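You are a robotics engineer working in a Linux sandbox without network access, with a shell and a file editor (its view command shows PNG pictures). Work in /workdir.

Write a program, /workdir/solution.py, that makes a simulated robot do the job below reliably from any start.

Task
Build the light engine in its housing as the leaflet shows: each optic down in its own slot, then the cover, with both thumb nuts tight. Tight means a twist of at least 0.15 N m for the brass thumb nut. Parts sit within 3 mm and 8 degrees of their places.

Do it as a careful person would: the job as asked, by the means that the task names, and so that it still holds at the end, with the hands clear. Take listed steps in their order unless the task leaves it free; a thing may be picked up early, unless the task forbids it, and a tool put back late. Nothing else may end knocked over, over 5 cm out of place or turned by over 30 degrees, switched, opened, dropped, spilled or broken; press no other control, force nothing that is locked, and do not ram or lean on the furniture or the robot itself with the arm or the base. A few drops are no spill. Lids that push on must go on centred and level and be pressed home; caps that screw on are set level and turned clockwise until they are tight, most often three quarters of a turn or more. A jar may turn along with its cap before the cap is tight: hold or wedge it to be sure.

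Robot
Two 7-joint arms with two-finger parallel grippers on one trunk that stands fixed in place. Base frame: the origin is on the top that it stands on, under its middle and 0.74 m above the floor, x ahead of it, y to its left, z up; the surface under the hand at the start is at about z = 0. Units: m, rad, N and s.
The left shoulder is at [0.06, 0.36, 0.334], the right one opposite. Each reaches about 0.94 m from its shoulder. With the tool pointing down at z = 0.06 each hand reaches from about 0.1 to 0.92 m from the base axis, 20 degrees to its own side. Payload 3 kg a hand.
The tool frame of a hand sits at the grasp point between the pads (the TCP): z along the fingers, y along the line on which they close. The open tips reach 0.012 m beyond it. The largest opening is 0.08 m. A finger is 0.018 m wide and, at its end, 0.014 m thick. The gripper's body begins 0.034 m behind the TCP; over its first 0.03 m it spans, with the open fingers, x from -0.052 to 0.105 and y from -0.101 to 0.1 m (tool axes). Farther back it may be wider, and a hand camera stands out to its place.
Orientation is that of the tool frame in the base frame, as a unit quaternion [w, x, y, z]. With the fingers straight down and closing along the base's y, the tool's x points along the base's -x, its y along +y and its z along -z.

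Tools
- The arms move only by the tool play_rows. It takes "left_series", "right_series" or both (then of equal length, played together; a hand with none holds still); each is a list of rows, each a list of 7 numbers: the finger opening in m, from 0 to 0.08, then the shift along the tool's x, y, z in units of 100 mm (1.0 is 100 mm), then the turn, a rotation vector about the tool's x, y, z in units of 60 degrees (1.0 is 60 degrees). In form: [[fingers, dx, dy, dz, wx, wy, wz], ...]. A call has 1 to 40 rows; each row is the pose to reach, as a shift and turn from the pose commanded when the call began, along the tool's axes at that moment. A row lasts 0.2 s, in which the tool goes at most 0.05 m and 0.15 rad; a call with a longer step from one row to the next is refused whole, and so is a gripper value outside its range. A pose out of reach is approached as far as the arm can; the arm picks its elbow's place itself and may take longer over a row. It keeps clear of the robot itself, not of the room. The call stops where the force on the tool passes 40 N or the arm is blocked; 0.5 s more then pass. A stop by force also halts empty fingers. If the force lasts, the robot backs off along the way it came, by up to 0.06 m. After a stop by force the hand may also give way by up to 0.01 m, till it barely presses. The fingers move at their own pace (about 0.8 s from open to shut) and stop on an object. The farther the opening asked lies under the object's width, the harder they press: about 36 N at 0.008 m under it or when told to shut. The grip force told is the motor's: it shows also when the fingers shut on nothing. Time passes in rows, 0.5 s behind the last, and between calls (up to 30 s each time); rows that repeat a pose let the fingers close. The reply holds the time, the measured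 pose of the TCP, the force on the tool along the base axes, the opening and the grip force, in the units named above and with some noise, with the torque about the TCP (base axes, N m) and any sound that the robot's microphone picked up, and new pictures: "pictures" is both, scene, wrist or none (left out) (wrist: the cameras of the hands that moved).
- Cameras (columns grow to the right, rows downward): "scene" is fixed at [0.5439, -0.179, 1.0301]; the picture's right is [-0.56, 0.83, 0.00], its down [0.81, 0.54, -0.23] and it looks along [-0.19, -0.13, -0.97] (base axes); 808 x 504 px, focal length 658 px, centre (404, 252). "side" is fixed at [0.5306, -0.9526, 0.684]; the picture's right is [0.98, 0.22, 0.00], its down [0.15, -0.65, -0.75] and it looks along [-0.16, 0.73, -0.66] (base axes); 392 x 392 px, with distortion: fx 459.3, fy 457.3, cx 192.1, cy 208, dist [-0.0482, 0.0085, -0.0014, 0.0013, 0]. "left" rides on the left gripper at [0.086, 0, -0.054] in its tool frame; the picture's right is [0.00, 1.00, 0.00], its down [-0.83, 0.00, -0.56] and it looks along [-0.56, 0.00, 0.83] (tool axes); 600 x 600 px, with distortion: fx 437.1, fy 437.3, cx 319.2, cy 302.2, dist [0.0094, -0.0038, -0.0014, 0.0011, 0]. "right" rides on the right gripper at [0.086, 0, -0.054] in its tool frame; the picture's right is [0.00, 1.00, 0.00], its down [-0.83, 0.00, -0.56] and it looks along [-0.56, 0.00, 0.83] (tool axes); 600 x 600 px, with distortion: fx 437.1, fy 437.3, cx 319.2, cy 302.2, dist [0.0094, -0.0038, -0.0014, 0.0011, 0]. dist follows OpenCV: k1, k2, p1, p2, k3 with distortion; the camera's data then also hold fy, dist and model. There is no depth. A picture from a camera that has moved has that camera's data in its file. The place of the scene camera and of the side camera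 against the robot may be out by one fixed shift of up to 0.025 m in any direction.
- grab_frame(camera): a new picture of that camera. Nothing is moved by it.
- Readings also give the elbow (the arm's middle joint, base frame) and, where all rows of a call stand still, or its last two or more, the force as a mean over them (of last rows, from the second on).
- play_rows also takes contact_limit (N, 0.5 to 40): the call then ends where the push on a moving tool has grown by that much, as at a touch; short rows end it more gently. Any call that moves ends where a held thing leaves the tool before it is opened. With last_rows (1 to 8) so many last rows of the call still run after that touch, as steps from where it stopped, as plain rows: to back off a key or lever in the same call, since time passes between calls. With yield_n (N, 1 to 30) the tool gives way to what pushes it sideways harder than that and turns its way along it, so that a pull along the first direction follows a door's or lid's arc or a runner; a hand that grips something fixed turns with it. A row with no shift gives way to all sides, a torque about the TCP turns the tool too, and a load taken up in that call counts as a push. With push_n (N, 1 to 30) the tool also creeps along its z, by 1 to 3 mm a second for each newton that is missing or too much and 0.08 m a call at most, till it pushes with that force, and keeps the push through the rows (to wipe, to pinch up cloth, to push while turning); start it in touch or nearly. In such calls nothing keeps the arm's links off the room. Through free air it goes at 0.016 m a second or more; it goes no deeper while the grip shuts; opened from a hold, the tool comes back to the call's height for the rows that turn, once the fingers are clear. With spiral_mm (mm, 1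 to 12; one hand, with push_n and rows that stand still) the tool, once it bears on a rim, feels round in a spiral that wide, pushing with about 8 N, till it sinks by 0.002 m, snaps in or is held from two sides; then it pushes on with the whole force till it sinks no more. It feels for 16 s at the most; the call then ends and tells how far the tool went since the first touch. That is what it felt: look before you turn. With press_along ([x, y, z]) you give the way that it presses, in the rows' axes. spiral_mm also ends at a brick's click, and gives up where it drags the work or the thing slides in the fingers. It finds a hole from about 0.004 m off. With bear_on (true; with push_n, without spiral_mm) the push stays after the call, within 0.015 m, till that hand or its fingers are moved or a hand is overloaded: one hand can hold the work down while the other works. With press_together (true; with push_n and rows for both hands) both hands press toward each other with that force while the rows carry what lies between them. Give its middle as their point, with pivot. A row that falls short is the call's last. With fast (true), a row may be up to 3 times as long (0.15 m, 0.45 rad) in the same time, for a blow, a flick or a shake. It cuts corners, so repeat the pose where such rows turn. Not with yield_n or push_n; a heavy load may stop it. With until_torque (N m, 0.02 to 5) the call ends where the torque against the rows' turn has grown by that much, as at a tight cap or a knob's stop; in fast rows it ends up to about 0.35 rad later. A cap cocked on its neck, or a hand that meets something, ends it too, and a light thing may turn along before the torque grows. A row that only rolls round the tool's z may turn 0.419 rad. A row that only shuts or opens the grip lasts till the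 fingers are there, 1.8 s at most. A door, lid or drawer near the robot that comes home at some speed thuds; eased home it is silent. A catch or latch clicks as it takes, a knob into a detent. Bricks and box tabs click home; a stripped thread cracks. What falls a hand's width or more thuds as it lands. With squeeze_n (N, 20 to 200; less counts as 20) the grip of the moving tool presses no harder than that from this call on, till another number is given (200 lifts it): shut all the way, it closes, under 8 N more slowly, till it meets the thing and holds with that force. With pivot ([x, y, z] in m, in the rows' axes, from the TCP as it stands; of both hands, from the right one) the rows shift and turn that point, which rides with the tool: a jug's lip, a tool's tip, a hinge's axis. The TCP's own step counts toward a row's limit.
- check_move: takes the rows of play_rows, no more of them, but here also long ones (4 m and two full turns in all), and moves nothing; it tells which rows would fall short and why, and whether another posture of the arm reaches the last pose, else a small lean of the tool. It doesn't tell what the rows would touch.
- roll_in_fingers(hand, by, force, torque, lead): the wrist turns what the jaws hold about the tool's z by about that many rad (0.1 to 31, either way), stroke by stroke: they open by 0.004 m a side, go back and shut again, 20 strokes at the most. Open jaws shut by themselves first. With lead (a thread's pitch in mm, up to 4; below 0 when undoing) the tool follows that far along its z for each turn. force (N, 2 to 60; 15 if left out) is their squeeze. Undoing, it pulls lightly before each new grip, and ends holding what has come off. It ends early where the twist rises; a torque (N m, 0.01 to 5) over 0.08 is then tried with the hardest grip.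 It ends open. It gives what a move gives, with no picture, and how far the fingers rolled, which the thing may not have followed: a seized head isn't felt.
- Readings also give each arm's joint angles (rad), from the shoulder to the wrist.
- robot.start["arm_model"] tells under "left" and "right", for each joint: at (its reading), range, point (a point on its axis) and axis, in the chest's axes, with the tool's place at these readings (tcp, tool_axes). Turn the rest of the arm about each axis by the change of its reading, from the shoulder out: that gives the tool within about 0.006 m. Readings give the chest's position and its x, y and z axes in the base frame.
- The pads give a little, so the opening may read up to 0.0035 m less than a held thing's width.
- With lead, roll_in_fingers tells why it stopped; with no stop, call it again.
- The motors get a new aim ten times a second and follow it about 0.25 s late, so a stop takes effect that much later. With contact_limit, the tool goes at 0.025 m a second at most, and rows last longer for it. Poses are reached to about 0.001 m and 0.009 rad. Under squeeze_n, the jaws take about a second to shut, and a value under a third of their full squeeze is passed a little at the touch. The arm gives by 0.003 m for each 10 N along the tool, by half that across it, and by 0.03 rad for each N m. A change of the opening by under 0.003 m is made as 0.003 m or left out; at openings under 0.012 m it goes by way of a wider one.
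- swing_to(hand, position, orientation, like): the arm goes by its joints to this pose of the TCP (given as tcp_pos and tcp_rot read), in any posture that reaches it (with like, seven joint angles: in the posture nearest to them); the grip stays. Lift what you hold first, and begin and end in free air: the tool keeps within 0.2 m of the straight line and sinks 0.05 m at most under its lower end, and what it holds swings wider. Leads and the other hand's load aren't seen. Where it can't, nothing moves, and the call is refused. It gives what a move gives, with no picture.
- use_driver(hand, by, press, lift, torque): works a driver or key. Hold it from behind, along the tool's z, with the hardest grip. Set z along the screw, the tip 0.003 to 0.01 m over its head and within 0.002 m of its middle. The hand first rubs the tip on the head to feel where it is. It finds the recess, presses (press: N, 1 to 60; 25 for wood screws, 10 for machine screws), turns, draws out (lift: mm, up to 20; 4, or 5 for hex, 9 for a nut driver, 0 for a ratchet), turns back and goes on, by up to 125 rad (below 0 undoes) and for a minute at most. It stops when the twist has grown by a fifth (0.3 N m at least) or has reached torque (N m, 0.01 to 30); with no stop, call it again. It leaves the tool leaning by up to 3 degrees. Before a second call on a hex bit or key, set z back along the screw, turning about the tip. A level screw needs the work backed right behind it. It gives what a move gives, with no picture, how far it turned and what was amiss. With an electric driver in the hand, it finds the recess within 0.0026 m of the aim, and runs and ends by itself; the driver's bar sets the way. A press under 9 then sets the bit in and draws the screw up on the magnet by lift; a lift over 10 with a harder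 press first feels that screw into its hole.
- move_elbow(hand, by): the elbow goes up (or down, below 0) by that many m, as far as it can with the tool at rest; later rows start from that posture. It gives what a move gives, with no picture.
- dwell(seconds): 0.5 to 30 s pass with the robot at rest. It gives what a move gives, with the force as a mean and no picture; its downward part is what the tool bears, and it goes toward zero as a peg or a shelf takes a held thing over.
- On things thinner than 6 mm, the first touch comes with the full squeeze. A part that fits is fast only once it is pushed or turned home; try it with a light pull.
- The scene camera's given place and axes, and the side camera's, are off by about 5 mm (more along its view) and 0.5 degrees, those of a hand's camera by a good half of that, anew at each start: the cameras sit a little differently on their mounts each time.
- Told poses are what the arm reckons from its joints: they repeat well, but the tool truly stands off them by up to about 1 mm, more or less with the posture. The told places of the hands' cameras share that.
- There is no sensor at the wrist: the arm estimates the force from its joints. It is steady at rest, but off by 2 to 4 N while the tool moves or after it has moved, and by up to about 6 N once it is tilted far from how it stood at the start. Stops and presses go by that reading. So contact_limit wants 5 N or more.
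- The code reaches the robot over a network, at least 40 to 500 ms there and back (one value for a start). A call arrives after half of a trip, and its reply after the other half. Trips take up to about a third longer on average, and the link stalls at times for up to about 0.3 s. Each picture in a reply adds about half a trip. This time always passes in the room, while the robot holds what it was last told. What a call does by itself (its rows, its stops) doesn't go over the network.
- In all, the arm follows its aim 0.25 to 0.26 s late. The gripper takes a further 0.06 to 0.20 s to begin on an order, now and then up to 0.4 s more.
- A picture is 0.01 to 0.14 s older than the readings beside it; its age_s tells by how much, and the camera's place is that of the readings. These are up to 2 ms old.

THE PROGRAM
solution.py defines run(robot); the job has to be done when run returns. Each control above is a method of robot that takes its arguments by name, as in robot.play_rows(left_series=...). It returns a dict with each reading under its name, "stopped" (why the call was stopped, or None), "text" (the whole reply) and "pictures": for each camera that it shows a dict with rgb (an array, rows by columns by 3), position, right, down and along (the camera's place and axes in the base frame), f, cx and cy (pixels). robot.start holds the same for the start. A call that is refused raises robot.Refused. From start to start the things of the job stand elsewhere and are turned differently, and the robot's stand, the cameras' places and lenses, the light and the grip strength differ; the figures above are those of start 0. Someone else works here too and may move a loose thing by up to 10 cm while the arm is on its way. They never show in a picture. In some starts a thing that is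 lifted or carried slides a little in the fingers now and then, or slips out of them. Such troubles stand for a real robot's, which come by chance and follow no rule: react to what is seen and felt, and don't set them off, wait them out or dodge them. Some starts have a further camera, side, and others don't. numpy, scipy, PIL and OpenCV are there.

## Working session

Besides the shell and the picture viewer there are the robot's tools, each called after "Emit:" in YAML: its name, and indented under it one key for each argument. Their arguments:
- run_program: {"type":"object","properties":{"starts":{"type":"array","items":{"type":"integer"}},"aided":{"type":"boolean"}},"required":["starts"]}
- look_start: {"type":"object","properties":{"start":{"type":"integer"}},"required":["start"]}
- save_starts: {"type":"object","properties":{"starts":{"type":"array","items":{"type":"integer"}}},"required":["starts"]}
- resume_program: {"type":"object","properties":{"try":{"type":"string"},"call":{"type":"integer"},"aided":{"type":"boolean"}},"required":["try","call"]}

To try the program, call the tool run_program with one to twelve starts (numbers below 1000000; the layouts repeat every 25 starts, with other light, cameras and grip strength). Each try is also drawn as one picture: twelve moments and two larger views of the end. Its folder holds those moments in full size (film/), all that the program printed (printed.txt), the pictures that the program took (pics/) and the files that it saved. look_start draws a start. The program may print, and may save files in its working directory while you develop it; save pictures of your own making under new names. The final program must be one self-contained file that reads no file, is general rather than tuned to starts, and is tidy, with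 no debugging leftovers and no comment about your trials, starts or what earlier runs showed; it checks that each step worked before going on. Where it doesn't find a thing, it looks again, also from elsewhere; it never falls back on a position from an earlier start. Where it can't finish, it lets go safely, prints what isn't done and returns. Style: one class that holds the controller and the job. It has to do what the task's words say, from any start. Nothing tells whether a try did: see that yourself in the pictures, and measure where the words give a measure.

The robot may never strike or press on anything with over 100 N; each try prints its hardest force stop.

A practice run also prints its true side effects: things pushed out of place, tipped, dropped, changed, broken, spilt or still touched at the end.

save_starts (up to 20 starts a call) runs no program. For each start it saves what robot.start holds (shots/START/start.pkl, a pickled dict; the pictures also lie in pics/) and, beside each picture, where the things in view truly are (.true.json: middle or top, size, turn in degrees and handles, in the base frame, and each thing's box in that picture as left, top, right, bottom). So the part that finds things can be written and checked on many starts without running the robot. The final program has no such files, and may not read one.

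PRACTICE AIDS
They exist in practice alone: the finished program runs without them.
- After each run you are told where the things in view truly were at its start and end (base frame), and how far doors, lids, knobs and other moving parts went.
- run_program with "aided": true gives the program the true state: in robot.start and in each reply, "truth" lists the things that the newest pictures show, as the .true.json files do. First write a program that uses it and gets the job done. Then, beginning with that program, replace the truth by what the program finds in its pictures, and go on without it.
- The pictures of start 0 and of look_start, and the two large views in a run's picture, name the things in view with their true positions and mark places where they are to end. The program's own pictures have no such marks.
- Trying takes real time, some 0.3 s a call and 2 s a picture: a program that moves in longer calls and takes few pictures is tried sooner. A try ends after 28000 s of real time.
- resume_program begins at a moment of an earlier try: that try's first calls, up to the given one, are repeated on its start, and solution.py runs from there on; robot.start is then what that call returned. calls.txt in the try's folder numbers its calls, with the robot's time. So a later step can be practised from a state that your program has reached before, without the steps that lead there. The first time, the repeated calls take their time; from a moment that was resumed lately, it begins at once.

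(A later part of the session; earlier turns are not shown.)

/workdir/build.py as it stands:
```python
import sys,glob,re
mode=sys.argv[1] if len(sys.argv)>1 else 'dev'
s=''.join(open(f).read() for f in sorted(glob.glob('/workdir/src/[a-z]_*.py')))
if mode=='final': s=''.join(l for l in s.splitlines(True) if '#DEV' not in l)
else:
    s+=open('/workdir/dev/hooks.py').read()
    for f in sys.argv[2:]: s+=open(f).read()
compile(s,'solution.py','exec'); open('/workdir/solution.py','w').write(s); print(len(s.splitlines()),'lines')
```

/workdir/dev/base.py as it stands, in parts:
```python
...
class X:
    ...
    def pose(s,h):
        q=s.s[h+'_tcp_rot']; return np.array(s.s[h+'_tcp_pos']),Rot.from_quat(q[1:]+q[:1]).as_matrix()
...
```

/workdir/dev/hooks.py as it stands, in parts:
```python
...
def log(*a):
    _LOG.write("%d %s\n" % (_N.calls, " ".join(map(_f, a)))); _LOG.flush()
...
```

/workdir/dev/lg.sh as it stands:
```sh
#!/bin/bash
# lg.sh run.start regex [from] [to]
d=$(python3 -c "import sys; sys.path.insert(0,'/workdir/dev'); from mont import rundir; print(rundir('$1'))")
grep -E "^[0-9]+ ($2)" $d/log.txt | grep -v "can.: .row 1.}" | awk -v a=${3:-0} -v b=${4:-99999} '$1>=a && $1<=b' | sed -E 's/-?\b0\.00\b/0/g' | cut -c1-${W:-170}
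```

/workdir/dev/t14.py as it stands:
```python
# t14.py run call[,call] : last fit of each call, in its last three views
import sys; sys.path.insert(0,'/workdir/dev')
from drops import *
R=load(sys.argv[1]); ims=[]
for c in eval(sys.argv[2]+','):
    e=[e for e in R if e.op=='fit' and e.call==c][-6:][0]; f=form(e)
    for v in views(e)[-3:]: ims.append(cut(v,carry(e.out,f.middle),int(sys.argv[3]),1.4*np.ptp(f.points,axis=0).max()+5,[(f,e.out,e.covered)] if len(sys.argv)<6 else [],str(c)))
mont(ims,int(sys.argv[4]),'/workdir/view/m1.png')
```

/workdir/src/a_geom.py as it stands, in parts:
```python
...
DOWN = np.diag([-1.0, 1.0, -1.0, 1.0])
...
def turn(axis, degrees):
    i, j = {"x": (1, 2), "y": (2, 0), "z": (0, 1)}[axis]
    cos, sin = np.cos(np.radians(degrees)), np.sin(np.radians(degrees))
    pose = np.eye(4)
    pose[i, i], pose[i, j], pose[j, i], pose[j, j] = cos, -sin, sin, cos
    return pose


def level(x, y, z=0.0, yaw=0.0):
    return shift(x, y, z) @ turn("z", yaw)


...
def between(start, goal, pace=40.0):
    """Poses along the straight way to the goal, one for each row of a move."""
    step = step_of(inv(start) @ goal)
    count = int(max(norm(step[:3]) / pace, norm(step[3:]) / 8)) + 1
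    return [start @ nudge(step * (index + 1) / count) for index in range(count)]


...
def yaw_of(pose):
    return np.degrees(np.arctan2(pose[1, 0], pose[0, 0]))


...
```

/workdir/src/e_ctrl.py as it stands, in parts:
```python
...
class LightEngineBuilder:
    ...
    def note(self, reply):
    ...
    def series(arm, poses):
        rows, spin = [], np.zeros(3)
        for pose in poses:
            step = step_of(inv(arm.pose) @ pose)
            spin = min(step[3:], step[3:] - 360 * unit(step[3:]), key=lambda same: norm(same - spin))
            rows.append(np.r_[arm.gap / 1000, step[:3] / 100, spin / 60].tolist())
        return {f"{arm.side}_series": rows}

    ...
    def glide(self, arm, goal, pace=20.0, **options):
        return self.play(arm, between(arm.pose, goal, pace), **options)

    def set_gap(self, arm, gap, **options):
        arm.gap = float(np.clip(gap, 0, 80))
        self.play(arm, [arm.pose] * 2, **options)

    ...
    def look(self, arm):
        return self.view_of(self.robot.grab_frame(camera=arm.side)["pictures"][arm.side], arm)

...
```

```bash
cd /workdir && W=500 bash dev/lg.sh 032.17 ""
```

```text
1 N ['ultraviolet filter', 'lens array', 'lens array', 'polarising converter', 'condenser', 'yellow colour splitter', 'pink colour splitter', 'fold mirror', 'fold mirror', 'fold mirror', 'relay lens', 'blue picture panel', 'green picture panel', 'red picture panel', 'cross prism', 'flanged objective'] [0.67, 1.203, 0.628, 0.981, -0.653, 1.127, -3.393]
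2 extra {'left hand out of reach, approached as far as the arm can': 'row 4 (row 4: joint 7 at its end (1 is at the shoulder); short by 0.001 m and 0.157 rad)'}
3 N ['ultraviolet filter', 'lens array', 'lens array', 'polarising converter', 'condenser', 'yellow colour splitter', 'pink colour splitter', 'fold mirror', 'fold mirror', 'fold mirror', 'relay lens', 'blue picture panel', 'green picture panel', 'red picture panel', 'cross prism', 'flanged objective'] [0.452, 1.625, 1.513, 0.929, -1.581, 1.494, -3.646]
4 roll 3.77 3 
5 N ['ultraviolet filter', 'lens array', 'lens array', 'polarising converter', 'condenser', 'yellow colour splitter', 'pink colour splitter', 'fold mirror', 'fold mirror', 'fold mirror', 'relay lens', 'blue picture panel', 'green picture panel', 'red picture panel', 'cross prism', 'flanged objective'] [0.588, 1.281, 0.827, 0.963, -0.86, 1.189, -1.222]
6 roll 3.77 3 
7 N ['ultraviolet filter', 'lens array', 'lens array', 'polarising converter', 'condenser', 'yellow colour splitter', 'pink colour splitter', 'fold mirror', 'fold mirror', 'fold mirror', 'relay lens', 'blue picture panel', 'green picture panel', 'red picture panel', 'cross prism', 'flanged objective'] [0.66, 1.216, 0.656, 0.976, -0.682, 1.133, -1.902]
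8 roll 3.77 2 
9 N ['ultraviolet filter', 'lens array', 'lens array', 'polarising converter', 'condenser', 'yellow colour splitter', 'pink colour splitter', 'fold mirror', 'fold mirror', 'fold mirror', 'relay lens', 'blue picture panel', 'green picture panel', 'red picture panel', 'cross prism', 'flanged objective'] [0.658, 1.218, 0.656, 0.976, -0.681, 1.129, -2.532]
9 END sim 1969.60 cpu 0.78
```

```bash
cd /workdir && cat > dev/x9.py <<'E'
def DEV_MAIN(b):
    arm=b.arms[0]; p0=arm.pose.copy(); arm.gap=33
    def nut():
        b.look(arm); c=[t for t in _N.truth if "nut" in t["name"] and norm(1000*np.array(t["centre"][:2])-p0[:2,3])<10]
        return c[0] if c else len(_N.truth)
    for a in range(0,-200,-20):
        b.glide(arm,p0@turn("z",a)); log("N",a,yaw_of(arm.pose),nut(),arm.joints[6])
E
python3 build.py dev dev/x9.py
```

```text
1861 lines
```

Emit:
resume_program:
  try: "029_start17"
  call: 879
  aided: true

```text
start 17: the program ran to its end; ended at 1925 s after 20 calls; force stops 0; side effects: none; picture: runs/033_start17/film.png
truly, at the start (base frame, m): ultraviolet filter middle [0.598, -0.373, 0.027], turned -52.0 degrees; lens array middle [0.522, -0.431, 0.027], turned -52.0 degrees; lens array middle [0.588, -0.464, 0.027], turned -52.0 degrees; polarising converter middle [0.664, -0.405, 0.027], turned -52.0 degrees; condenser middle [0.512, -0.523, 0.027], turned -52.0 degrees; yellow colour splitter middle [0.563, -0.484, 0.027], turned -52.0 degrees; pink colour splitter middle [0.547, -0.412, 0.027], turned -52.0 degrees; fold mirror middle [0.472, -0.471, 0.027], turned -52.0 degrees; fold mirror middle [0.638, -0.425, 0.027], turned -52.0 degrees; fold mirror middle [0.623, -0.353, 0.027], turned -52.0 degrees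; relay lens middle [0.573, -0.392, 0.027], turned -52.0 degrees; blue picture panel middle [0.613, -0.444, 0.034], turned -52.0 degrees; green picture panel middle [0.497, -0.451, 0.034], turned -52.0 degrees; red picture panel middle [0.537, -0.503, 0.034], turned -52.0 degrees; cross prism middle [0.254, -0.345, 0.017], turned 71.0 degrees; flanged objective middle [0.207, -0.203, 0.02], turned 166.0 degrees
truly, at the end (base frame, m): pink colour splitter middle [0.417, -0.237, 0.031], turned -90.0 degrees; fold mirror middle [0.331, -0.247, 0.031], turned 90.0 degrees; fold mirror middle [0.454, -0.275, 0.031], turned -90.0 degrees; fold mirror middle [0.406, -0.323, 0.031], turned 0.0 degrees; relay lens middle [0.43, -0.299, 0.031], turned -45.0 degrees; blue picture panel middle [0.352, -0.268, 0.038], turned 45.0 degrees; green picture panel middle [0.385, -0.268, 0.038], turned -45.0 degrees; red picture panel middle [0.385, -0.302, 0.038], turned 45.0 degrees; cross prism middle [0.368, -0.285, 0.029], turned -45.0 degrees; flanged objective middle [0.331, -0.322, 0.032], turned -45.0 degrees; optics cover middle [0.373, -0.194, 0.061], turned 135.0 degrees; brass thumb nut middle [0.267, -0.088, 0.063], turned 81.0 degrees; brass thumb nut middle [0.478, -0.299, 0.065], turned -108.0 degrees; slotted optics holder middle [0.568, -0.438, 0.009], turned -52.0 degrees; light engine leaflet middle [0.565, -0.02, 0.133], turned -50.0 degrees
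```

```bash
cd /workdir && W=400 bash dev/lg.sh 033.17 ""
```

```text
2 N 0 -85.54 {'name': 'brass thumb nut', 'centre': [0.478, -0.299, 0.065], 'size': [0.023, 0.023, 0.016], 'yaw': -108.0, 'tilt': 0, 'foot_top_z': [0.057, 0.073]} -3.39
4 N -20 -65.41 {'name': 'brass thumb nut', 'centre': [0.478, -0.299, 0.065], 'size': [0.023, 0.023, 0.016], 'yaw': -108.0, 'tilt': 0, 'foot_top_z': [0.057, 0.073]} -3.06
6 N -40 -45.28 {'name': 'brass thumb nut', 'centre': [0.478, -0.299, 0.065], 'size': [0.023, 0.023, 0.016], 'yaw': -108.0, 'tilt': 0, 'foot_top_z': [0.057, 0.073]} -2.72
8 N -60 -25.65 {'name': 'brass thumb nut', 'centre': [0.478, -0.299, 0.065], 'size': [0.023, 0.023, 0.016], 'yaw': -108.0, 'tilt': 0, 'foot_top_z': [0.057, 0.073]} -2.40
10 N -80 -5.84 16 -2.06
12 N -100 14.70 {'name': 'brass thumb nut', 'centre': [0.478, -0.299, 0.065], 'size': [0.023, 0.023, 0.016], 'yaw': -108.0, 'tilt': 0, 'foot_top_z': [0.057, 0.073]} -1.73
14 N -120 34.44 {'name': 'brass thumb nut', 'centre': [0.478, -0.299, 0.065], 'size': [0.023, 0.023, 0.016], 'yaw': -108.0, 'tilt': 0, 'foot_top_z': [0.057, 0.073]} -1.40
16 N -140 54.41 {'name': 'brass thumb nut', 'centre': [0.478, -0.299, 0.065], 'size': [0.023, 0.023, 0.016], 'yaw': -108.0, 'tilt': 0, 'foot_top_z': [0.057, 0.073]} -1.07
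18 N -160 74.31 {'name': 'brass thumb nut', 'centre': [0.478, -0.299, 0.065], 'size': [0.023, 0.023, 0.016], 'yaw': -108.0, 'tilt': 0, 'foot_top_z': [0.057, 0.073]} -0.74
20 N -180 94.46 {'name': 'brass thumb nut', 'centre': [0.478, -0.299, 0.065], 'size': [0.023, 0.023, 0.016], 'yaw': -108.0, 'tilt': 0, 'foot_top_z': [0.057, 0.073]} -0.41
20 END sim 1924.10 cpu 0.26
```

```bash
cd /workdir && cat > dev/x9.py <<'E'
def DEV_MAIN(b):
    arm=b.arms[0]; p0=arm.pose.copy(); arm.gap=33; z=[73.5]
    def P(a=0): return level(*p0[:2,3],z[0],yaw_of(p0@DOWN)+160-a)@DOWN
    def nut():
        b.glide(arm,P()); b.look(arm); c=[t for t in _N.truth if "nut" in t["name"] and norm(1000*np.array(t["centre"][:2])-p0[:2,3])<10]
        if c: z[0]=1000*c[0]["centre"][2]+8.5
        return (c[0]["yaw"],c[0]["centre"][2]) if c else None
    log("N",nut())
    for by,force in [(5,15)]*2+[(2,15)]*2+[(1,3)]*7+[(1,6)]*2+[(1,10)]*2+[(1,15)]*2+[(1,25)]*2:
        r=b.note(b.robot.roll_in_fingers(hand="left",by=by,lead=.8,force=force)); arm.gap=arm.opening
        log("N",by,force,r["fingers rolled"],r["stopped"],nut())
    for k in range(6):
        b.set_gap(arm,0,squeeze_n=200); T=[]
        for a in range(5,61,5) if k<2 else (60,):
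            r=b.note(b.robot.play_rows(**b.series(arm,between(arm.pose,P(a))))); T.append(r["left_ft_torque"][2])
        b.set_gap(arm,31); log("N own",np.array(T),nut())
E
python3 build.py dev dev/x9.py
```

```text
1870 lines
```

Emit:
resume_program:
  try: "029_start17"
  call: 879
  aided: true

```text
start 17: the program ran to its end; ended at 2299 s after 111 calls; force stops 0; side effects: none; picture: runs/034_start17/film.png
truly, at the start (base frame, m): ultraviolet filter middle [0.598, -0.373, 0.027], turned -52.0 degrees; lens array middle [0.522, -0.431, 0.027], turned -52.0 degrees; lens array middle [0.588, -0.464, 0.027], turned -52.0 degrees; polarising converter middle [0.664, -0.405, 0.027], turned -52.0 degrees; condenser middle [0.512, -0.523, 0.027], turned -52.0 degrees; yellow colour splitter middle [0.563, -0.484, 0.027], turned -52.0 degrees; pink colour splitter middle [0.547, -0.412, 0.027], turned -52.0 degrees; fold mirror middle [0.472, -0.471, 0.027], turned -52.0 degrees; fold mirror middle [0.638, -0.425, 0.027], turned -52.0 degrees; fold mirror middle [0.623, -0.353, 0.027], turned -52.0 degrees; relay lens middle [0.573, -0.392, 0.027], turned -52.0 degrees; blue picture panel middle [0.613, -0.444, 0.034], turned -52.0 degrees; green picture panel middle [0.497, -0.451, 0.034], turned -52.0 degrees; red picture panel middle [0.537, -0.503, 0.034], turned -52.0 degrees; cross prism middle [0.254, -0.345, 0.017], turned 71.0 degrees; flanged objective middle [0.207, -0.203, 0.02], turned 166.0 degrees
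truly, at the end (base frame, m): pink colour splitter middle [0.417, -0.237, 0.031], turned -90.0 degrees; fold mirror middle [0.331, -0.247, 0.031], turned 90.0 degrees; fold mirror middle [0.454, -0.275, 0.031], turned -90.0 degrees; fold mirror middle [0.406, -0.323, 0.031], turned 0.0 degrees; relay lens middle [0.43, -0.299, 0.031], turned -45.0 degrees; blue picture panel middle [0.352, -0.268, 0.038], turned 45.0 degrees; green picture panel middle [0.385, -0.268, 0.038], turned -45.0 degrees; red picture panel middle [0.385, -0.302, 0.038], turned 45.0 degrees; cross prism middle [0.368, -0.285, 0.029], turned -45.0 degrees; flanged objective middle [0.331, -0.322, 0.032], turned -45.0 degrees; optics cover middle [0.373, -0.194, 0.061], turned 135.0 degrees; brass thumb nut middle [0.267, -0.088, 0.063], turned 81.0 degrees; brass thumb nut middle [0.478, -0.299, 0.063], turned 0.0 degrees; slotted optics holder middle [0.568, -0.438, 0.009], turned -52.0 degrees; light engine leaflet middle [0.565, -0.02, 0.133], turned -50.0 degrees
```

```bash
cd /workdir && W=200 bash dev/lg.sh 034.17 "N|CRA|extra"
```

```text
2 N (-108.0, 0.065)
5 N 5 15 4.99 None (-35.0, 0.064)
8 N 5 15 4.99 None (35.0, 0.064)
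11 N 2 15 2.01 None (-76.0, 0.064)
14 N 2 15 2.01 None (168.0, 0.063)
17 N 1 3 0.99 None (111.0, 0.063)
20 N 1 3 0.99 None (54.0, 0.063)
23 N 1 3 0.99 None (12.0, 0.063)
26 N 1 3 0.99 None (11.0, 0.063)
29 N 1 3 0.99 None (9.0, 0.063)
32 N 1 3 0.99 None (8.0, 0.063)
35 N 1 3 0.99 None (7.0, 0.063)
38 N 1 6 0.99 None (7.0, 0.063)
41 N 1 6 0.99 None (6.0, 0.063)
44 N 1 10 0.28 it turns too hard, or the strokes slip, at about 0.45 N m (4.0, 0.063)
47 N 1 10 0.99 None (3.0, 0.063)
50 N 1 15 0.99 None (3.0, 0.063)
53 N 1 15 0.99 None (3.0, 0.063)
56 N 1 25 0.17 it turns too hard, or the strokes slip, at about 0.51 N m (3.0, 0.063)
59 N 1 25 0.17 it turns too hard, or the strokes slip, at about 0.49 N m (3.0, 0.063)
75 N own [0.19 0.12 0.15 0.14 0.08 0.10 0.01 -0.16 -0.22 0.11 0.29 0.28] (2.0, 0.063)
91 N own [0.06 0.18 0.09 0.06 0.06 0.01 -0.13 -0.08 -0.27 -0.05 0.19 0.19] (1.0, 0.063)
96 N own [0.23] (1.0, 0.063)
101 N own [0.12] (1.0, 0.063)
106 N own [0.17] (0.0, 0.063)
111 N own [0.24] (0.0, 0.063)
```

```bash
cd /workdir
grep -il "thud\|crack" runs/*/log.txt | head -3; grep -ih "thud" runs/*/log.txt | head -2 | cut -c1-200; W=200 bash dev/lg.sh 029.15 "" 140 164 | grep -v "SETBACK no" | uniq | head -30; python3 dev/t14.py 029.15 164 400 3; cat dev/dry3.py
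```

```text
runs/020_start5/log.txt
runs/027_start8/log.txt
391 extra {'heard': 'thud'}
445 extra {'heard': 'thud'}
141 gripped 27.90 [1.20 0.70 1.00] [0.48 -0.21 -0.13 | 0.25 -0.40 0.09]
144 STOP stopped in row 18 (right hand): the held thing left the tool; the commanded pose is now the measured one
146 SETBACK the red panel slipped out of the fingers
155 rack 0.73 248 [574.68 -437.95 -0.59 | 0 0 -54.28]
155 candidate red panel 3 0.74 64.16 [399.39 -284.37 24.71 | -89.05 49.15 -52.39]
164 examined red panel 6 0.72 133.71 [399.43 -284.47 24.95 | -89.35 49.31 -52.55]
164 found red panel slant 90 [25.44 48.25 25.18]   
164 takes red panel 0 0
164 takes red panel 2.50 0
164 takes red panel 0 0
164 takes red panel 2.50 0
164 takes red panel 0 0
164 takes red panel 2.50 0
164 takes red panel 0 0
164 takes red panel 2.50 0
164 takes red panel 0 0
164 takes red panel 2.50 0
164 takes red panel 0 0
164 takes red panel 2.50 0
164 takes red panel 0 0
164 takes red panel 2.50 0
164 takes red panel 0 0
164 takes red panel 2.50 0
164 takes red panel 0 0
164 takes red panel 2.50 0
164 takes red panel 0 0
164 takes red panel 2.50 0
164 takes red panel 0 0
164 takes red panel 2.50 0
164 takes red panel 0 0
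# planner on the recorded drop states
import sys; sys.path.insert(0,'/workdir/dev')
from dry import *
D=[(r,e) for r in (2,3,4,5) for e in pickle.load(open(f'/workdir/runs/020_start{r}/drops.pkl','rb'))]
def state(i):
    r,e=D[i]; S=pickle.loads(pickle.load(open(f'/workdir/runs/020_start{r}/snap.pkl','rb'))[e.call]); b=make(r)
    for t,o in zip(b.things,S['things']):
        t.pose,t.holder=o.pose,o.holder
        if o.place is not None: t.place=next(p for n,p in STEPS if np.allclose(p,o.place))
    part=next(p for p in b.parts if p.name==e.name and p.place is None); T=pickle.load(open(f'/workdir/keep/h/good{i}.pkl','rb'))
    part.guesses=[e.last]; b.put_found(part,T); return b,part
if __name__=='__main__':
  for i in eval(sys.argv[1]):
    if not os.path.exists(f'/workdir/keep/h/good{i}.pkl'): continue
    b,part=state(i); t=time.time(); out=['%s s%.0f z%.0f:'%(part.name[:5],slant(part.pose),carry(part.pose,part.form.middle)[2])]
    try:
        for _ in range(9):
            if part.place is None: b.advance(part,next(p for n,p in b.undone() if n==part.name))
        if part.place is None: raise RuntimeError('loop')
    except RuntimeError as x: out.append('FAIL %s'%x)
    for nm,pl,lg in b.plans: out.append('%s%s%s:%.0f'%('' if pl.part is part else nm[:5],'in' if pl.final else '>%.0f(%.0f,%.0f,w%.0f)'%(slant(pl.goal),slant(pl.tool@DOWN),slant(pl.goal@pl.grip.pose@DOWN),pl.grip.width),'' if pl.arm is b.main else '*',lg[3]))
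    print(i,'%.0fs'%(time.time()-t),*out,flush=True)
```

View /workdir/view/m1.png

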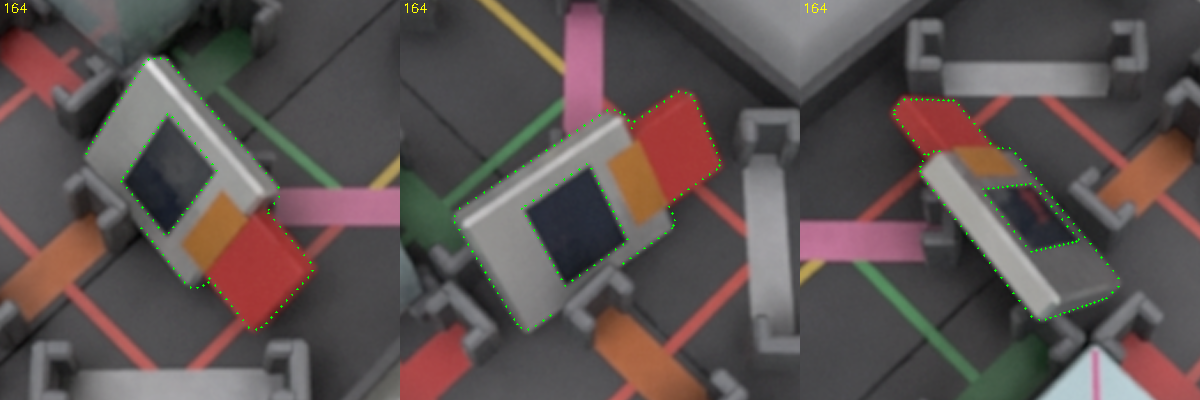

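```bash
cd /workdir && W=170 bash dev/lg.sh 029.12 "" 100 130 | grep -v "^[0-9]* cal" | tail -22; echo; W=150 bash dev/lg.sh 029.17 "option|gripped|lowered|exam|cand|seek|takes" 86 231 | cut -c1-150
```

```text
105 option left prism 28.55 [0 0 26.00 | 180.00 30.00 0] True [-90, 570, 26, 25, -10, -28] [-64, 715, 37, 64, 10, -28]
106 short (row 21: the arm would meet the other arm; short by 0.072 m and 0.314 rad; another posture of the arm reaches the last p
106 option left prism 28.91 [0 0 26.00 | 180.00 30.00 0] True [-90, 570, 26, 25, -10, -28] [-64, 715, 37, -26, -28, -10]
117 locate prism 0.92 245 [62.78 -209.14 0 | 0 0 68.44] [0.51 0.41 0 | 0 0 -1.59]
121 gripped 26.10 [-0.50 -0.10 -0.30] [-0.01 -0.53 -0.11 | 0 0.13 0.04]
123 short (row 5: the arm would meet the other arm; short by 0.02 m and 0.035 rad; another posture of the arm reaches the last pos
124 short (row 5: the arm would meet the other arm; short by 0.02 m and 0.035 rad; another posture of the arm reaches the last pos
128 lowered 0.10 [-0.44 -0.05 0.14 | -0.02 -0.26 -0.03] [1.00 -1.20 4.00] [1.457, 0.532, -0.038, 2.239]
130 SETBACK the arm was stopped while it carried the prism

86 examined prism 6 0.83 223.24 [308.22 -404.30 12.39 | 89.37 0.21 -109.44]
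86 takes prism 0 401
88 option left prism 93.61 [0 15.75 27.00 | -180.00 30.00 90.00] True [-74, 788, 29, -81, 49, -35] [-53, 454, 27, 68, 12, -28]
89 option left prism 108.14 [0 18.75 37.00 | -180.00 40.00 90.00] True [-74, 782, 32, -80, 41, -29] [-52, 487, 37, -143, 5, 40]
90 option left prism 115.81 [0 24.00 22.00 | 180.00 -47.00 -90.00] True [-73, 791, 37, 99, 35, -25] [-53, 446, 22, -112, 18, -43]
91 option left prism 110.17 [0 15.75 32.00 | -180.00 30.00 90.00] True [-74, 785, 29, -81, 49, -35] [-94, 504, 32, -71, -27, 13]
92 option left prism 90.07 [0 15.00 32.00 | 180.00 -62.00 -90.00] True [-74, 785, 28, 99, 23, -16] [-52, 726, 32, -113, 23, -57]
93 option left prism 92.82 [0 10.75 37.00 | -180.00 40.00 90.00] True [-74, 782, 24, -80, 41, -29] [-52, 730, 37, 67, 15, -37]
94 option left prism 118.22 [0 24.00 27.00 | 180.00 -47.00 -90.00] True [-74, 788, 37, 99, 35, -25] [-53, 718, 27, -112, 18, -43]
95 option left prism 104.80 [0 12.75 42.00 | -180.00 40.00 90.00] True [-74, 779, 26, -80, 41, -29] [-50, 636, 42, 65, 14, -37]
96 option left prism 121.34 [0 24.00 27.00 | 180.00 -47.00 -90.00] True [-74, 788, 37, 99, 35, -25] [-52, 632, 27, -83, 37, -29]
97 option left prism 125.45 [0 15.75 27.00 | -180.00 30.00 90.00] True [-74, 788, 29, -81, 49, -35] [-51, 645, 27, 126, 30, -4]
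98 option left prism 86.78 [0 10.75 37.00 | -180.00 40.00 90.00] True [-74, 782, 24, -80, 41, -29] [-51, 548, 37, 66, 15, -37]
99 option left prism 122.95 [0 24.00 27.00 | 180.00 -47.00 -90.00] True [-74, 788, 37, 99, 35, -25] [-52, 577, 27, 7, 29, 37]
100 option left prism 129.24 [0 24.00 27.00 | 180.00 -47.00 -90.00] True [-74, 788, 37, 99, 35, -25] [-53, 543, 27, -82, 37, -28]
101 option left prism 103.36 [0 10.75 37.00 | -180.00 40.00 90.00] True [-74, 782, 24, -80, 41, -29] [-71, 873, 37, 56, 8, -39]
102 option left prism 108.59 [0 15.00 32.00 | 180.00 -62.00 -90.00] False [-74, 785, 28, 99, 23, -16] [-71, 869, 32, -154, -20, -59]
102 option left prism 119.41 [0 23.25 32.00 | 180.00 -62.00 -90.00] True [-74, 785, 36, 99, 23, -16] [-72, 866, 32, -93, 42, -46]
103 option left prism 132.73 [0 12.75 42.00 | -180.00 40.00 90.00] True [-74, 779, 26, -80, 41, -29] [-71, 872, 42, 26, -13, -38]
104 option left prism 94.59 [0 18.75 37.00 | -180.00 40.00 90.00] True [-74, 782, 32, -80, 41, -29] [-54, 822, 37, 9, -23, -33]
105 option left prism 139.42 [0 24.00 27.00 | 180.00 -47.00 -90.00] False [-74, 788, 37, 99, 35, -25] [-54, 818, 27, -171, -27, -38]
105 option left prism 78.23 [0 16.75 27.00 | 180.00 -62.00 -90.00] True [-74, 788, 30, 99, 23, -16] [-53, 472, 33, -22, 45, 19]
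106 option left prism 80.54 [0 16.75 27.00 | 180.00 -62.00 -90.00] True [-74, 788, 30, 99, 23, -16] [-52, 459, 33, -113, 19, -45]
107 option left prism 81.37 [0 14.50 32.00 | 180.00 -75.00 -90.00] True [-74, 785, 28, 99, 12, -9] [-52, 462, 37, -113, 24, -57]
108 option left prism 81.67 [0 16.75 27.00 | -180.00 47.00 90.00] True [-74, 788, 30, -81, 35, -25] [-52, 459, 33, 67, 13, -31]
109 option left prism 89.59 [0 15.75 27.00 | -180.00 30.00 90.00] True [-74, 788, 29, -81, 49, -35] [-53, 463, 33, 98, 14, -10]
110 option left prism 91.38 [0 11.50 37.00 | -180.00 47.00 90.00] True [-74, 782, 25, -80, 35, -25] [-52, 471, 41, -143, 5, 34]
111 option left prism 93.66 [0 15.75 27.00 | -180.00 30.00 90.00] True [-74, 788, 29, -81, 49, -35] [-52, 460, 33, 67, 6, -16]
112 option left prism 96.90 [0 19.25 42.00 | 180.00 -75.00 -90.00] True [-74, 779, 32, 100, 12, -9] [-53, 472, 48, -22, 57, 24]
113 option left prism 109.88 [0 18.00 42.00 | -180.00 62.00 90.00] True [-74, 779, 31, -80, 23, -16] [-52, 476, 48, -143, 7, 49]
114 option left prism 110.11 [0 24.00 22.00 | 180.00 -47.00 -90.00] True [-73, 791, 37, 99, 35, -25] [-54, 476, 30, -21, 31, 14]
115 option left prism 111.84 [0 24.00 22.00 | 180.00 -47.00 -90.00] True [-73, 791, 37, 99, 35, -25] [-54, 466, 30, -51, 34, -3]
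116 option left prism 115.45 [0 24.00 27.00 | 180.00 -47.00 -90.00] True [-74, 788, 37, 99, 35, -25] [-53, 482, 34, 8, 20, 27]
117 option left prism 116.80 [0 15.75 17.00 | -180.00 30.00 90.00] True [-73, 794, 29, -81, 48, -36] [-53, 467, 23, 128, 17, -2]
118 option left prism 78.02 [0 11.50 37.00 | -180.00 47.00 90.00] True [-74, 782, 25, -80, 35, -25] [-96, 499, 41, -69, -31, 14]
119 option left prism 84.46 [0 15.00 32.00 | 180.00 -62.00 -90.00] True [-74, 785, 28, 99, 23, -16] [-96, 505, 37, 51, -5, 49]
120 option left prism 86.73 [0 15.75 27.00 | -180.00 30.00 90.00] True [-74, 788, 29, -81, 49, -35] [-95, 502, 33, -70, -15, 7]
121 option left prism 108.13 [0 24.00 22.00 | 180.00 -47.00 -90.00] True [-73, 791, 37, 99, 35, -25] [-96, 516, 30, 51, -3, 34]
122 option left prism 113.80 [0 24.00 22.00 | 180.00 -47.00 -90.00] True [-73, 791, 37, 99, 35, -25] [-95, 513, 30, 80, -19, 28]
123 option left prism 75.37 [0 16.75 27.00 | 180.00 -62.00 -90.00] True [-74, 788, 30, 99, 23, -16] [-52, 731, 33, -113, 18, -45]
124 option left prism 75.40 [0 14.50 32.00 | 180.00 -75.00 -90.00] True [-74, 785, 28, 99, 12, -9] [-52, 734, 37, -113, 23, -57]
125 option left prism 79.77 [0 11.50 37.00 | -180.00 47.00 90.00] True [-74, 782, 25, -80, 35, -25] [-52, 737, 41, 67, 13, -32]
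126 option left prism 90.18 [0 15.75 27.00 | -180.00 30.00 90.00] True [-74, 788, 29, -81, 49, -35] [-52, 731, 33, 67, 6, -16]
127 option left prism 94.67 [0 15.75 27.00 | -180.00 30.00 90.00] True [-74, 788, 29, -81, 49, -35] [-51, 733, 33, 6, -11, -13]
128 option left prism 95.49 [0 10.75 37.00 | -180.00 40.00 90.00] True [-74, 782, 24, -80, 41, -29] [-52, 738, 41, 37, -4, -27]
129 option left prism 101.17 [0 15.75 22.00 | -180.00 30.00 90.00] True [-73, 791, 29, -81, 48, -35] [-53, 739, 28, 128, 17, -2]
130 option left prism 102.00 [0 16.50 32.00 | -180.00 40.00 90.00] True [-74, 785, 30, -81, 41, -29] [-52, 739, 38, 127, 27, -4]
131 option left prism 105.05 [0 22.25 37.00 | -180.00 40.00 90.00] True [-74, 782, 35, -80, 41, -29] [-53, 732, 44, 98, 21, -16]
132 option left prism 111.07 [0 24.00 22.00 | 180.00 -47.00 -90.00] True [-73, 791, 37, 99, 35, -25] [-52, 723, 30, -113, 13, -31]
133 option left prism 124.72 [0 24.00 27.00 | 180.00 -47.00 -90.00] True [-74, 788, 37, 99, 35, -25] [-53, 738, 34, -52, 34, -4]
134 option left prism 74.49 [0 16.75 27.00 | 180.00 -62.00 -90.00] True [-74, 788, 30, 99, 23, -16] [-51, 641, 33, -84, 38, -31]
135 option left prism 78.28 [0 16.75 27.00 | 180.00 -62.00 -90.00] True [-74, 788, 30, 99, 23, -16] [-51, 646, 33, -54, 48, -8]
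136 option left prism 78.77 [0 14.50 32.00 | 180.00 -75.00 -90.00] True [-74, 785, 28, 99, 12, -9] [-51, 643, 37, -84, 48, -39]
137 option left prism 85.63 [0 10.75 37.00 | -180.00 40.00 90.00] True [-74, 782, 24, -80, 41, -29] [-50, 646, 41, 95, 21, -17]
138 option left prism 90.34 [0 18.25 37.00 | -180.00 47.00 90.00] True [-74, 782, 31, -80, 35, -25] [-50, 639, 43, 65, 12, -32]
139 option left prism 94.88 [0 19.25 42.00 | 180.00 -75.00 -90.00] True [-74, 779, 32, 100, 12, -9] [-51, 646, 48, -54, 61, -10]
140 option left prism 101.87 [0 15.75 27.00 | -180.00 30.00 90.00] True [-74, 788, 29, -81, 49, -35] [-51, 646, 33, 126, 17, -3]
141 option left prism 102.79 [0 16.50 27.00 | -180.00 40.00 90.00] True [-74, 788, 30, -81, 41, -29] [-51, 646, 33, 126, 27, -4]
142 option left prism 109.10 [0 24.00 22.00 | 180.00 -47.00 -90.00] True [-73, 791, 37, 99, 35, -25] [-52, 654, 30, -23, 32, 13]
143 option left prism 109.34 [0 24.00 22.00 | 180.00 -47.00 -90.00] True [-73, 791, 37, 99, 35, -25] [-52, 645, 30, -53, 34, -5]
144 option left prism 112.63 [0 24.00 17.00 | 180.00 -47.00 -90.00] True [-73, 794, 37, 99, 35, -26] [-51, 635, 25, -84, 27, -21]
145 option left prism 117.08 [0 18.00 42.00 | -180.00 62.00 90.00] True [-74, 779, 31, -80, 23, -16] [-50, 640, 48, 65, 17, -46]
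146 option left prism 119.14 [0 23.00 32.00 | -180.00 30.00 90.00] True [-74, 785, 36, -81, 49, -35] [-51, 633, 39, 66, 6, -16]
147 option left prism 74.16 [0 16.75 27.00 | 180.00 -62.00 -90.00] True [-74, 788, 30, 99, 23, -16] [-52, 566, 33, 7, 30, 38]
148 option left prism 77.47 [0 16.75 27.00 | 180.00 -62.00 -90.00] True [-74, 788, 30, 99, 23, -16] [-52, 562, 33, -23, 45, 18]
149 option left prism 79.71 [0 16.00 32.00 | -180.00 47.00 90.00] True [-74, 785, 29, -81, 35, -25] [-51, 550, 38, 66, 12, -32]
150 option left prism 90.69 [0 21.75 27.00 | 180.00 -62.00 -90.00] True [-74, 788, 35, 99, 23, -16] [-51, 544, 34, -114, 18, -46]
151 option left prism 93.69 [0 24.00 27.00 | 180.00 -62.00 -90.00] True [-74, 788, 37, 99, 23, -16] [-52, 547, 34, -83, 39, -30]
152 option left prism 94.05 [0 15.75 27.00 | -180.00 30.00 90.00] True [-74, 788, 29, -81, 49, -35] [-52, 552, 33, 97, 13, -11]
153 option left prism 95.03 [0 20.75 27.00 | -180.00 30.00 90.00] True [-74, 788, 34, -81, 49, -35] [-51, 545, 34, 66, 6, -16]
154 option left prism 96.05 [0 19.25 42.00 | 180.00 -75.00 -90.00] True [-74, 779, 32, 100, 12, -9] [-52, 561, 48, -23, 58, 23]
155 option left prism 99.76 [0 19.25 42.00 | 180.00 -75.00 -90.00] True [-74, 779, 32, 100, 12, -9] [-51, 549, 48, -114, 22, -58]
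156 option left prism 104.89 [0 15.75 22.00 | -180.00 30.00 90.00] True [-73, 791, 29, -81, 48, -35] [-52, 556, 28, 127, 17, -2]
157 option left prism 107.71 [0 24.00 22.00 | 180.00 -47.00 -90.00] True [-73, 791, 37, 99, 35, -25] [-52, 572, 30, 7, 21, 27]
158 option left prism 109.69 [0 24.00 22.00 | 180.00 -47.00 -90.00] True [-73, 791, 37, 99, 35, -25] [-53, 565, 30, -22, 31, 13]
159 option left prism 110.97 [0 18.75 37.00 | -180.00 40.00 90.00] True [-74, 782, 32, -80, 41, -29] [-51, 568, 43, -144, 4, 27]
160 option left prism 112.60 [0 24.00 17.00 | 180.00 -47.00 -90.00] True [-73, 794, 37, 99, 35, -26] [-52, 546, 25, -83, 27, -21]
161 option left prism 118.07 [0 18.00 42.00 | -180.00 62.00 90.00] True [-74, 779, 31, -80, 23, -16] [-51, 550, 48, 66, 18, -46]
162 option left prism 100.86 [0 18.25 37.00 | 180.00 -75.00 -90.00] False [-74, 782, 31, 100, 12, -9] [-71, 875, 43, -154, -20, -59]
162 option left prism 101.22 [0 21.75 27.00 | -180.00 47.00 90.00] True [-74, 788, 35, -81, 35, -25] [-71, 869, 34, 56, 7, -33]
163 option left prism 104.50 [0 21.75 27.00 | 180.00 -62.00 -90.00] True [-74, 788, 35, 99, 23, -16] [-71, 869, 34, -124, 10, -48]
164 option left prism 112.14 [0 24.00 32.00 | -180.00 47.00 90.00] True [-74, 785, 37, -81, 35, -25] [-71, 868, 39, 26, -11, -32]
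165 option left prism 117.54 [0 18.00 42.00 | -180.00 62.00 90.00] True [-74, 779, 31, -80, 23, -16] [-71, 876, 48, 56, 9, -48]
166 option left prism 129.96 [0 24.00 22.00 | 180.00 -47.00 -90.00] True [-73, 791, 37, 99, 35, -25] [-71, 865, 30, -124, 7, -33]
167 option left prism 84.29 [0 11.50 37.00 | -180.00 47.00 90.00] True [-74, 782, 25, -80, 35, -25] [-55, 835, 41, 40, -3, -34]
168 option left prism 94.41 [0 21.75 32.00 | -180.00 47.00 90.00] True [-74, 785, 35, -81, 35, -25] [-55, 826, 39, 10, -20, -28]
169 option left prism 95.15 [0 16.50 32.00 | -180.00 40.00 90.00] True [-74, 785, 30, -81, 41, -29] [-55, 830, 38, 70, 12, -24]
170 option left prism 102.59 [0 18.00 42.00 | -180.00 62.00 90.00] True [-74, 779, 31, -80, 23, -16] [-55, 831, 48, 10, -28, -40]
171 option left prism 104.93 [0 15.75 27.00 | -180.00 30.00 90.00] True [-74, 788, 29, -81, 49, -35] [-55, 829, 33, 40, -1, -17]
172 option left prism 108.86 [0 21.75 27.00 | 180.00 -62.00 -90.00] False [-74, 788, 35, 99, 23, -16] [-55, 825, 34, -170, -28, -40]
172 option left prism 84.57 [0 10.75 37.00 | -180.00 40.00 90.00] True [-74, 782, 24, -80, 41, -29] [-52, 455, 39, 2, -16, -38]
173 option left prism 104.22 [0 15.75 27.00 | -180.00 30.00 90.00] True [-74, 788, 29, -81, 49, -35] [-52, 452, 29, 34, 8, -32]
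174 option left prism 107.10 [0 15.75 32.00 | -180.00 30.00 90.00] True [-74, 785, 29, -81, 49, -35] [-54, 465, 34, 96, 31, -8]
175 option left prism 129.90 [0 24.00 27.00 | 180.00 -47.00 -90.00] True [-74, 788, 37, 99, 35, -25] [-53, 491, 29, 2, 20, 44]
176 option left prism 84.24 [0 10.75 37.00 | -180.00 40.00 90.00] True [-74, 782, 24, -80, 41, -29] [-94, 495, 39, -75, -41, 8]
177 option left prism 86.09 [0 10.75 37.00 | -180.00 40.00 90.00] False [-74, 782, 24, -80, 41, -29] [-94, 502, 39, -105, -32, 27]
177 option left prism 87.85 [0 15.00 32.00 | 180.00 -62.00 -90.00] False [-74, 785, 28, 99, 23, -16] [-98, 507, 34, -45, 61, 16]
177 option left prism 115.17 [0 24.00 22.00 | 180.00 -47.00 -90.00] False [-73, 791, 37, 99, 35, -25] [-99, 506, 24, -42, 45, 17]
177 option left prism 116.50 [0 24.00 27.00 | 180.00 -47.00 -90.00] True [-74, 788, 37, 99, 35, -25] [-93, 503, 29, 102, -47, 13]
178 option left prism 85.72 [0 10.75 37.00 | -180.00 40.00 90.00] True [-74, 782, 24, -80, 41, -29] [-52, 728, 39, 33, 5, -41]
179 option left prism 85.83 [0 10.75 37.00 | -180.00 40.00 90.00] True [-74, 782, 24, -80, 41, -29] [-51, 640, 39, 61, 25, -34]
180 option left prism 125.23 [0 12.75 42.00 | -180.00 40.00 90.00] True [-74, 779, 26, -80, 41, -29] [-51, 633, 44, 31, 4, -42]
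181 option left prism 86.39 [0 10.75 37.00 | -180.00 40.00 90.00] True [-74, 782, 24, -80, 41, -29] [-52, 551, 39, 62, 25, -33]
182 option left prism 105.26 [0 15.75 32.00 | -180.00 30.00 90.00] True [-74, 785, 29, -81, 49, -35] [-51, 541, 34, 33, 7, -32]
183 option left prism 125.89 [0 24.00 22.00 | 180.00 -47.00 -90.00] True [-73, 791, 37, 99, 35, -25] [-52, 580, 24, 1, 21, 43]
184 option left prism 105.28 [0 15.00 32.00 | 180.00 -62.00 -90.00] True [-74, 785, 28, 99, 23, -16] [-72, 870, 34, -131, 20, -60]
185 option left prism 109.75 [0 18.75 37.00 | -180.00 40.00 90.00] True [-74, 782, 32, -80, 41, -29] [-72, 867, 39, 52, 19, -37]
186 option left prism 114.34 [0 15.75 32.00 | -180.00 30.00 90.00] True [-74, 785, 29, -81, 49, -35] [-71, 866, 34, 23, 1, -32]
187 option left prism 127.21 [0 24.00 22.00 | 180.00 -47.00 -90.00] True [-73, 791, 37, 99, 35, -25] [-72, 861, 24, -129, 19, -44]
188 option left prism 133.75 [0 24.00 27.00 | 180.00 -47.00 -90.00] True [-74, 788, 37, 99, 35, -25] [-70, 863, 29, 169, -30, -38]
189 option left prism 109.47 [0 15.75 32.00 | -180.00 30.00 90.00] True [-74, 785, 29, -81, 49, -35] [-54, 825, 34, -24, -23, -23]
190 option left prism 85.30 [0 10.75 37.00 | -180.00 40.00 90.00] True [-74, 782, 24, -80, 41, -29] [-52, 481, 39, -108, -5, 41]
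191 option left prism 113.39 [0 24.00 22.00 | 180.00 -47.00 -90.00] True [-73, 791, 37, 99, 35, -25] [-53, 444, 24, -107, 9, -48]
192 option left prism 120.32 [0 24.00 27.00 | 180.00 -47.00 -90.00] True [-74, 788, 37, 99, 35, -25] [-55, 460, 29, -44, 46, -14]
193 option left prism 84.41 [0 15.00 32.00 | 180.00 -62.00 -90.00] True [-74, 785, 28, 99, 23, -16] [-94, 504, 34, 147, -63, 3]
194 option left prism 88.00 [0 10.75 37.00 | -180.00 40.00 90.00] True [-74, 782, 24, -80, 41, -29] [-95, 505, 39, -36, -41, 8]
195 option left prism 109.00 [0 24.00 22.00 | 180.00 -47.00 -90.00] True [-73, 791, 37, 99, 35, -25] [-93, 501, 24, 144, -48, 7]
196 option left prism 117.12 [0 24.00 27.00 | 180.00 -47.00 -90.00] False [-74, 788, 37, 99, 35, -25] [-99, 507, 29, -1, 43, 22]
196 option left prism 104.01 [0 18.75 37.00 | -180.00 40.00 90.00] True [-74, 782, 32, -80, 41, -29] [-52, 720, 39, 72, 5, -41]
197 option left prism 111.71 [0 24.00 22.00 | 180.00 -47.00 -90.00] True [-73, 791, 37, 99, 35, -25] [-51, 628, 24, -78, 31, -37]
198 option left prism 89.29 [0 10.75 37.00 | -180.00 40.00 90.00] True [-74, 782, 24, -80, 41, -29] [-52, 567, 39, -138, 16, 38]
199 option left prism 102.50 [0 10.75 37.00 | -180.00 40.00 90.00] True [-74, 782, 24, -80, 41, -29] [-51, 571, 39, -109, -5, 41]
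200 option left prism 111.94 [0 24.00 22.00 | 180.00 -47.00 -90.00] True [-73, 791, 37, 99, 35, -25] [-53, 539, 24, -77, 32, -37]
201 option left prism 131.21 [0 20.75 32.00 | -180.00 30.00 90.00] True [-74, 785, 34, -81, 49, -35] [-53, 570, 34, -169, 28, 17]
202 option left prism 102.54 [0 10.75 37.00 | -180.00 40.00 90.00] True [-74, 782, 24, -80, 41, -29] [-71, 871, 39, 60, -3, -42]
203 option left prism 105.51 [0 10.75 37.00 | -180.00 40.00 90.00] True [-74, 782, 24, -80, 41, -29] [-71, 870, 39, 91, 18, -37]
204 option left prism 134.84 [0 24.00 27.00 | 180.00 -47.00 -90.00] True [-74, 788, 37, 99, 35, -25] [-72, 862, 29, -88, 24, -42]
205 option left prism 91.49 [0 10.75 37.00 | -180.00 40.00 90.00] True [-74, 782, 24, -80, 41, -29] [-55, 828, 39, 44, -15, -39]
206 option left prism 99.36 [0 10.75 37.00 | -180.00 40.00 90.00] True [-74, 782, 24, -80, 41, -29] [-54, 834, 39, 14, -32, -26]
207 option right prism 31.28 [0 16.75 12.00 | 0 62.00 -90.00] True [-10, 240, 30, 125, 5, 28] [-34, 478, 30, 109, 12, 25]
215 gripped 25.70 [1.80 -0.60 2.30] [-0.37 -0.87 0.25 | 0.34 -0.28 -0.55]
219 lowered -0.09 [-0.05 -0.61 0.13 | 0.11 -0.26 0.03] [-0.20 -0.60 4.90] [-0.803, 0.578, 0.148, 2.094]
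231 examined prism 3 0.89 162.14 [461.46 -638.76 13.26 | 88.94 0.29 -150.01]
231 takes prism 0 498
231 option right prism 49.91 [0 18.00 37.00 | -180.00 -62.00 -90.00] True [-33, 456, 31, -72, -13, -25] [53, 452, 37, 52, -62, -8]
```

```bash
cd /workdir && W=170 bash dev/lg.sh 029.13 "option|gripped|lowered|exam|cand|seek|takes|locate|SETB" 469 740 | awk '!($2=="option" && p=="option"){if(l)print l} {l=$0;p=$2} END{print l}'
```

```text
471 SETBACK the converter slipped out of the fingers
480 candidate converter 3 0.59 22.01 [433.45 -66.46 0.59 | -4.08 -4.55 133.40]
489 examined converter 6 0.38 -28.98 [438.59 -61.65 37.90 | -167.86 1.42 129.75]
492 seek converter 0.79 0.79 39 [451.72 -66.37 0 | 0 0 39.44]
492 seek converter 0.77 0.95 39 [432.78 -65.13 0 | 0 0 129.53]
492 seek converter 0.70 0.87 39 [452.68 -48.76 0 | 0 0 129.24]
492 seek converter 0.63 0.87 39 [445.35 -52.18 0 | 0 0 167.36]
492 option right converter 31.18 [0 0 29.00 | 180.00 0 90.00] True [38, 475, 29, -44, 0, 0] [46, 339, 41, 44, 0, 0]
495 locate converter 0.58 128 [437.02 -62.02 0 | 0 0 129.50] [-0.29 -5.24 0 | 0 0 -0.03]
499 gripped 0 [-1.60 -2.00 -0.90] [-0.11 0.32 -0.60 | 0.08 -0.22 -0.02]
501 SETBACK the fingers did not close on the converter
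510 candidate converter 3 0.70 49.01 [460.08 -43.59 6.08 | -89.88 0.15 129.71]
519 examined converter 6 0.66 97.00 [456.00 -70.88 9.07 | -100.82 0.55 39.73]
519 takes converter 0 37
521 option left converter 41.49 [-0.08 8.35 20.60 | -100.82 0 -179.44] True [-47, 567, 14, 132, 0, 0] [-81, 509, 16, 126, 0, -2]
526 locate converter 0.69 122 [432.21 -42.47 1.94 | 79.18 0.55 39.89] [-0.06 -0.05 0.27 | 0 0.16 0.03]
530 gripped 37.00 [0.10 -1.00 4.20] [0.52 -0.92 -1.20 | 0.25 -0.03 -0.14]
535 SETBACK the converter slipped out of the fingers
553 candidate converter 3 0.70 41.65 [368.85 33.05 12.76 | -103.86 1.09 53.64]
567 examined converter 6 0.69 103.09 [369.24 33.04 3.43 | -89.79 -0.46 53.13]
567 takes converter 0 84
569 option left converter 32.87 [-15.00 11.00 19.00 | 90.00 0 15.00] True [-49, 434, 15, -33, 15, 3] [-82, 501, 15, -83, 12, -9]
573 locate converter 0.95 122 [338.58 56.03 4.00 | 90.00 0 53.25] [0 0 -0.32 | 0 0.12 0]
577 gripped 37.00 [1.60 1.40 0.40] [-0.52 0.36 -0.14 | -0.14 -0.15 0.16]
585 lowered 0.10 [-0.13 0.29 -0.14 | 0.13 -0.14 0.05] [1.80 -0.70 -1.80] [1.122, 0.543, 0.232, 2.307]
603 candidate converter 3 0.75 61.11 [151.29 -126.92 3.24 | 90.60 1.22 -29.80]
624 examined converter 6 0.67 100.64 [151.51 -126.86 2.70 | 88.93 0.90 -30.12]
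624 takes converter 0 298
633 option left converter 30.40 [0 11.75 19.00 | -90.00 0 -165.00] True [-81, 510, 16, 96, 12, -10] [-84, 571, 16, -21, -14, -6]
639 locate converter 0.73 123 [151.26 -126.86 4.00 | 90.00 0 -29.96] [-0.22 0 0.13 | 0 0.15 0]
643 gripped 37.00 [0.10 0.40 0.50] [0.18 -0.56 -0.20 | -0.07 0.02 0.11]
653 lowered -0.40 [-0.09 -0.17 0.44 | 0.25 -0.29 -0.32] [2.20 -0.40 1.90] [1.199, 0.639, 0.244, 2.145]
666 examined converter 3 0.86 87.95 [129.87 -224.12 3.10 | 89.38 0.55 -149.84]
666 takes converter 0 191
679 option left converter 78.00 [0 12.75 34.00 | 180.00 -62.00 -90.00] True [-85, 557, 17, 70, 12, -25] [-54, 377, 34, -111, 26, -56]
685 locate converter 0.68 113 [129.30 -223.93 4.00 | 90.00 0 -149.96] [0.40 0 0.45 | 0 -0.12 0]
689 gripped 35.10 [1.20 -1.20 1.40] [-0.18 -0.22 0.15 | -0.10 0 0.07]
699 lowered 0.13 [0.16 0.01 0.03 | 0.14 -0.12 0.23] [2.00 2.80 3.90] [0.96, 0.387, 0.19, 2.82]
716 candidate converter 3 0.74 65.34 [290.87 47.67 37.58 | 179.98 -0.44 -119.44]
730 examined converter 6 0.74 137.82 [290.84 47.44 -0.63 | 0.10 -0.36 -120.11]
730 option left converter 19.36 [0 0 29.00 | 180.00 0 90.00] True [-54, 389, 29, -112, 0, 0] [-64, 530, 41, -116, 0, 0]
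734 locate converter 0.98 122 [290.95 47.55 0 | 0 0 -120.01] [-0.04 0.07 0 | 0 0 0.10]
738 gripped 35.90 [3.80 -0.50 1.20] [0.26 0.14 0.10 | 0.39 0.13 -0.35]
```

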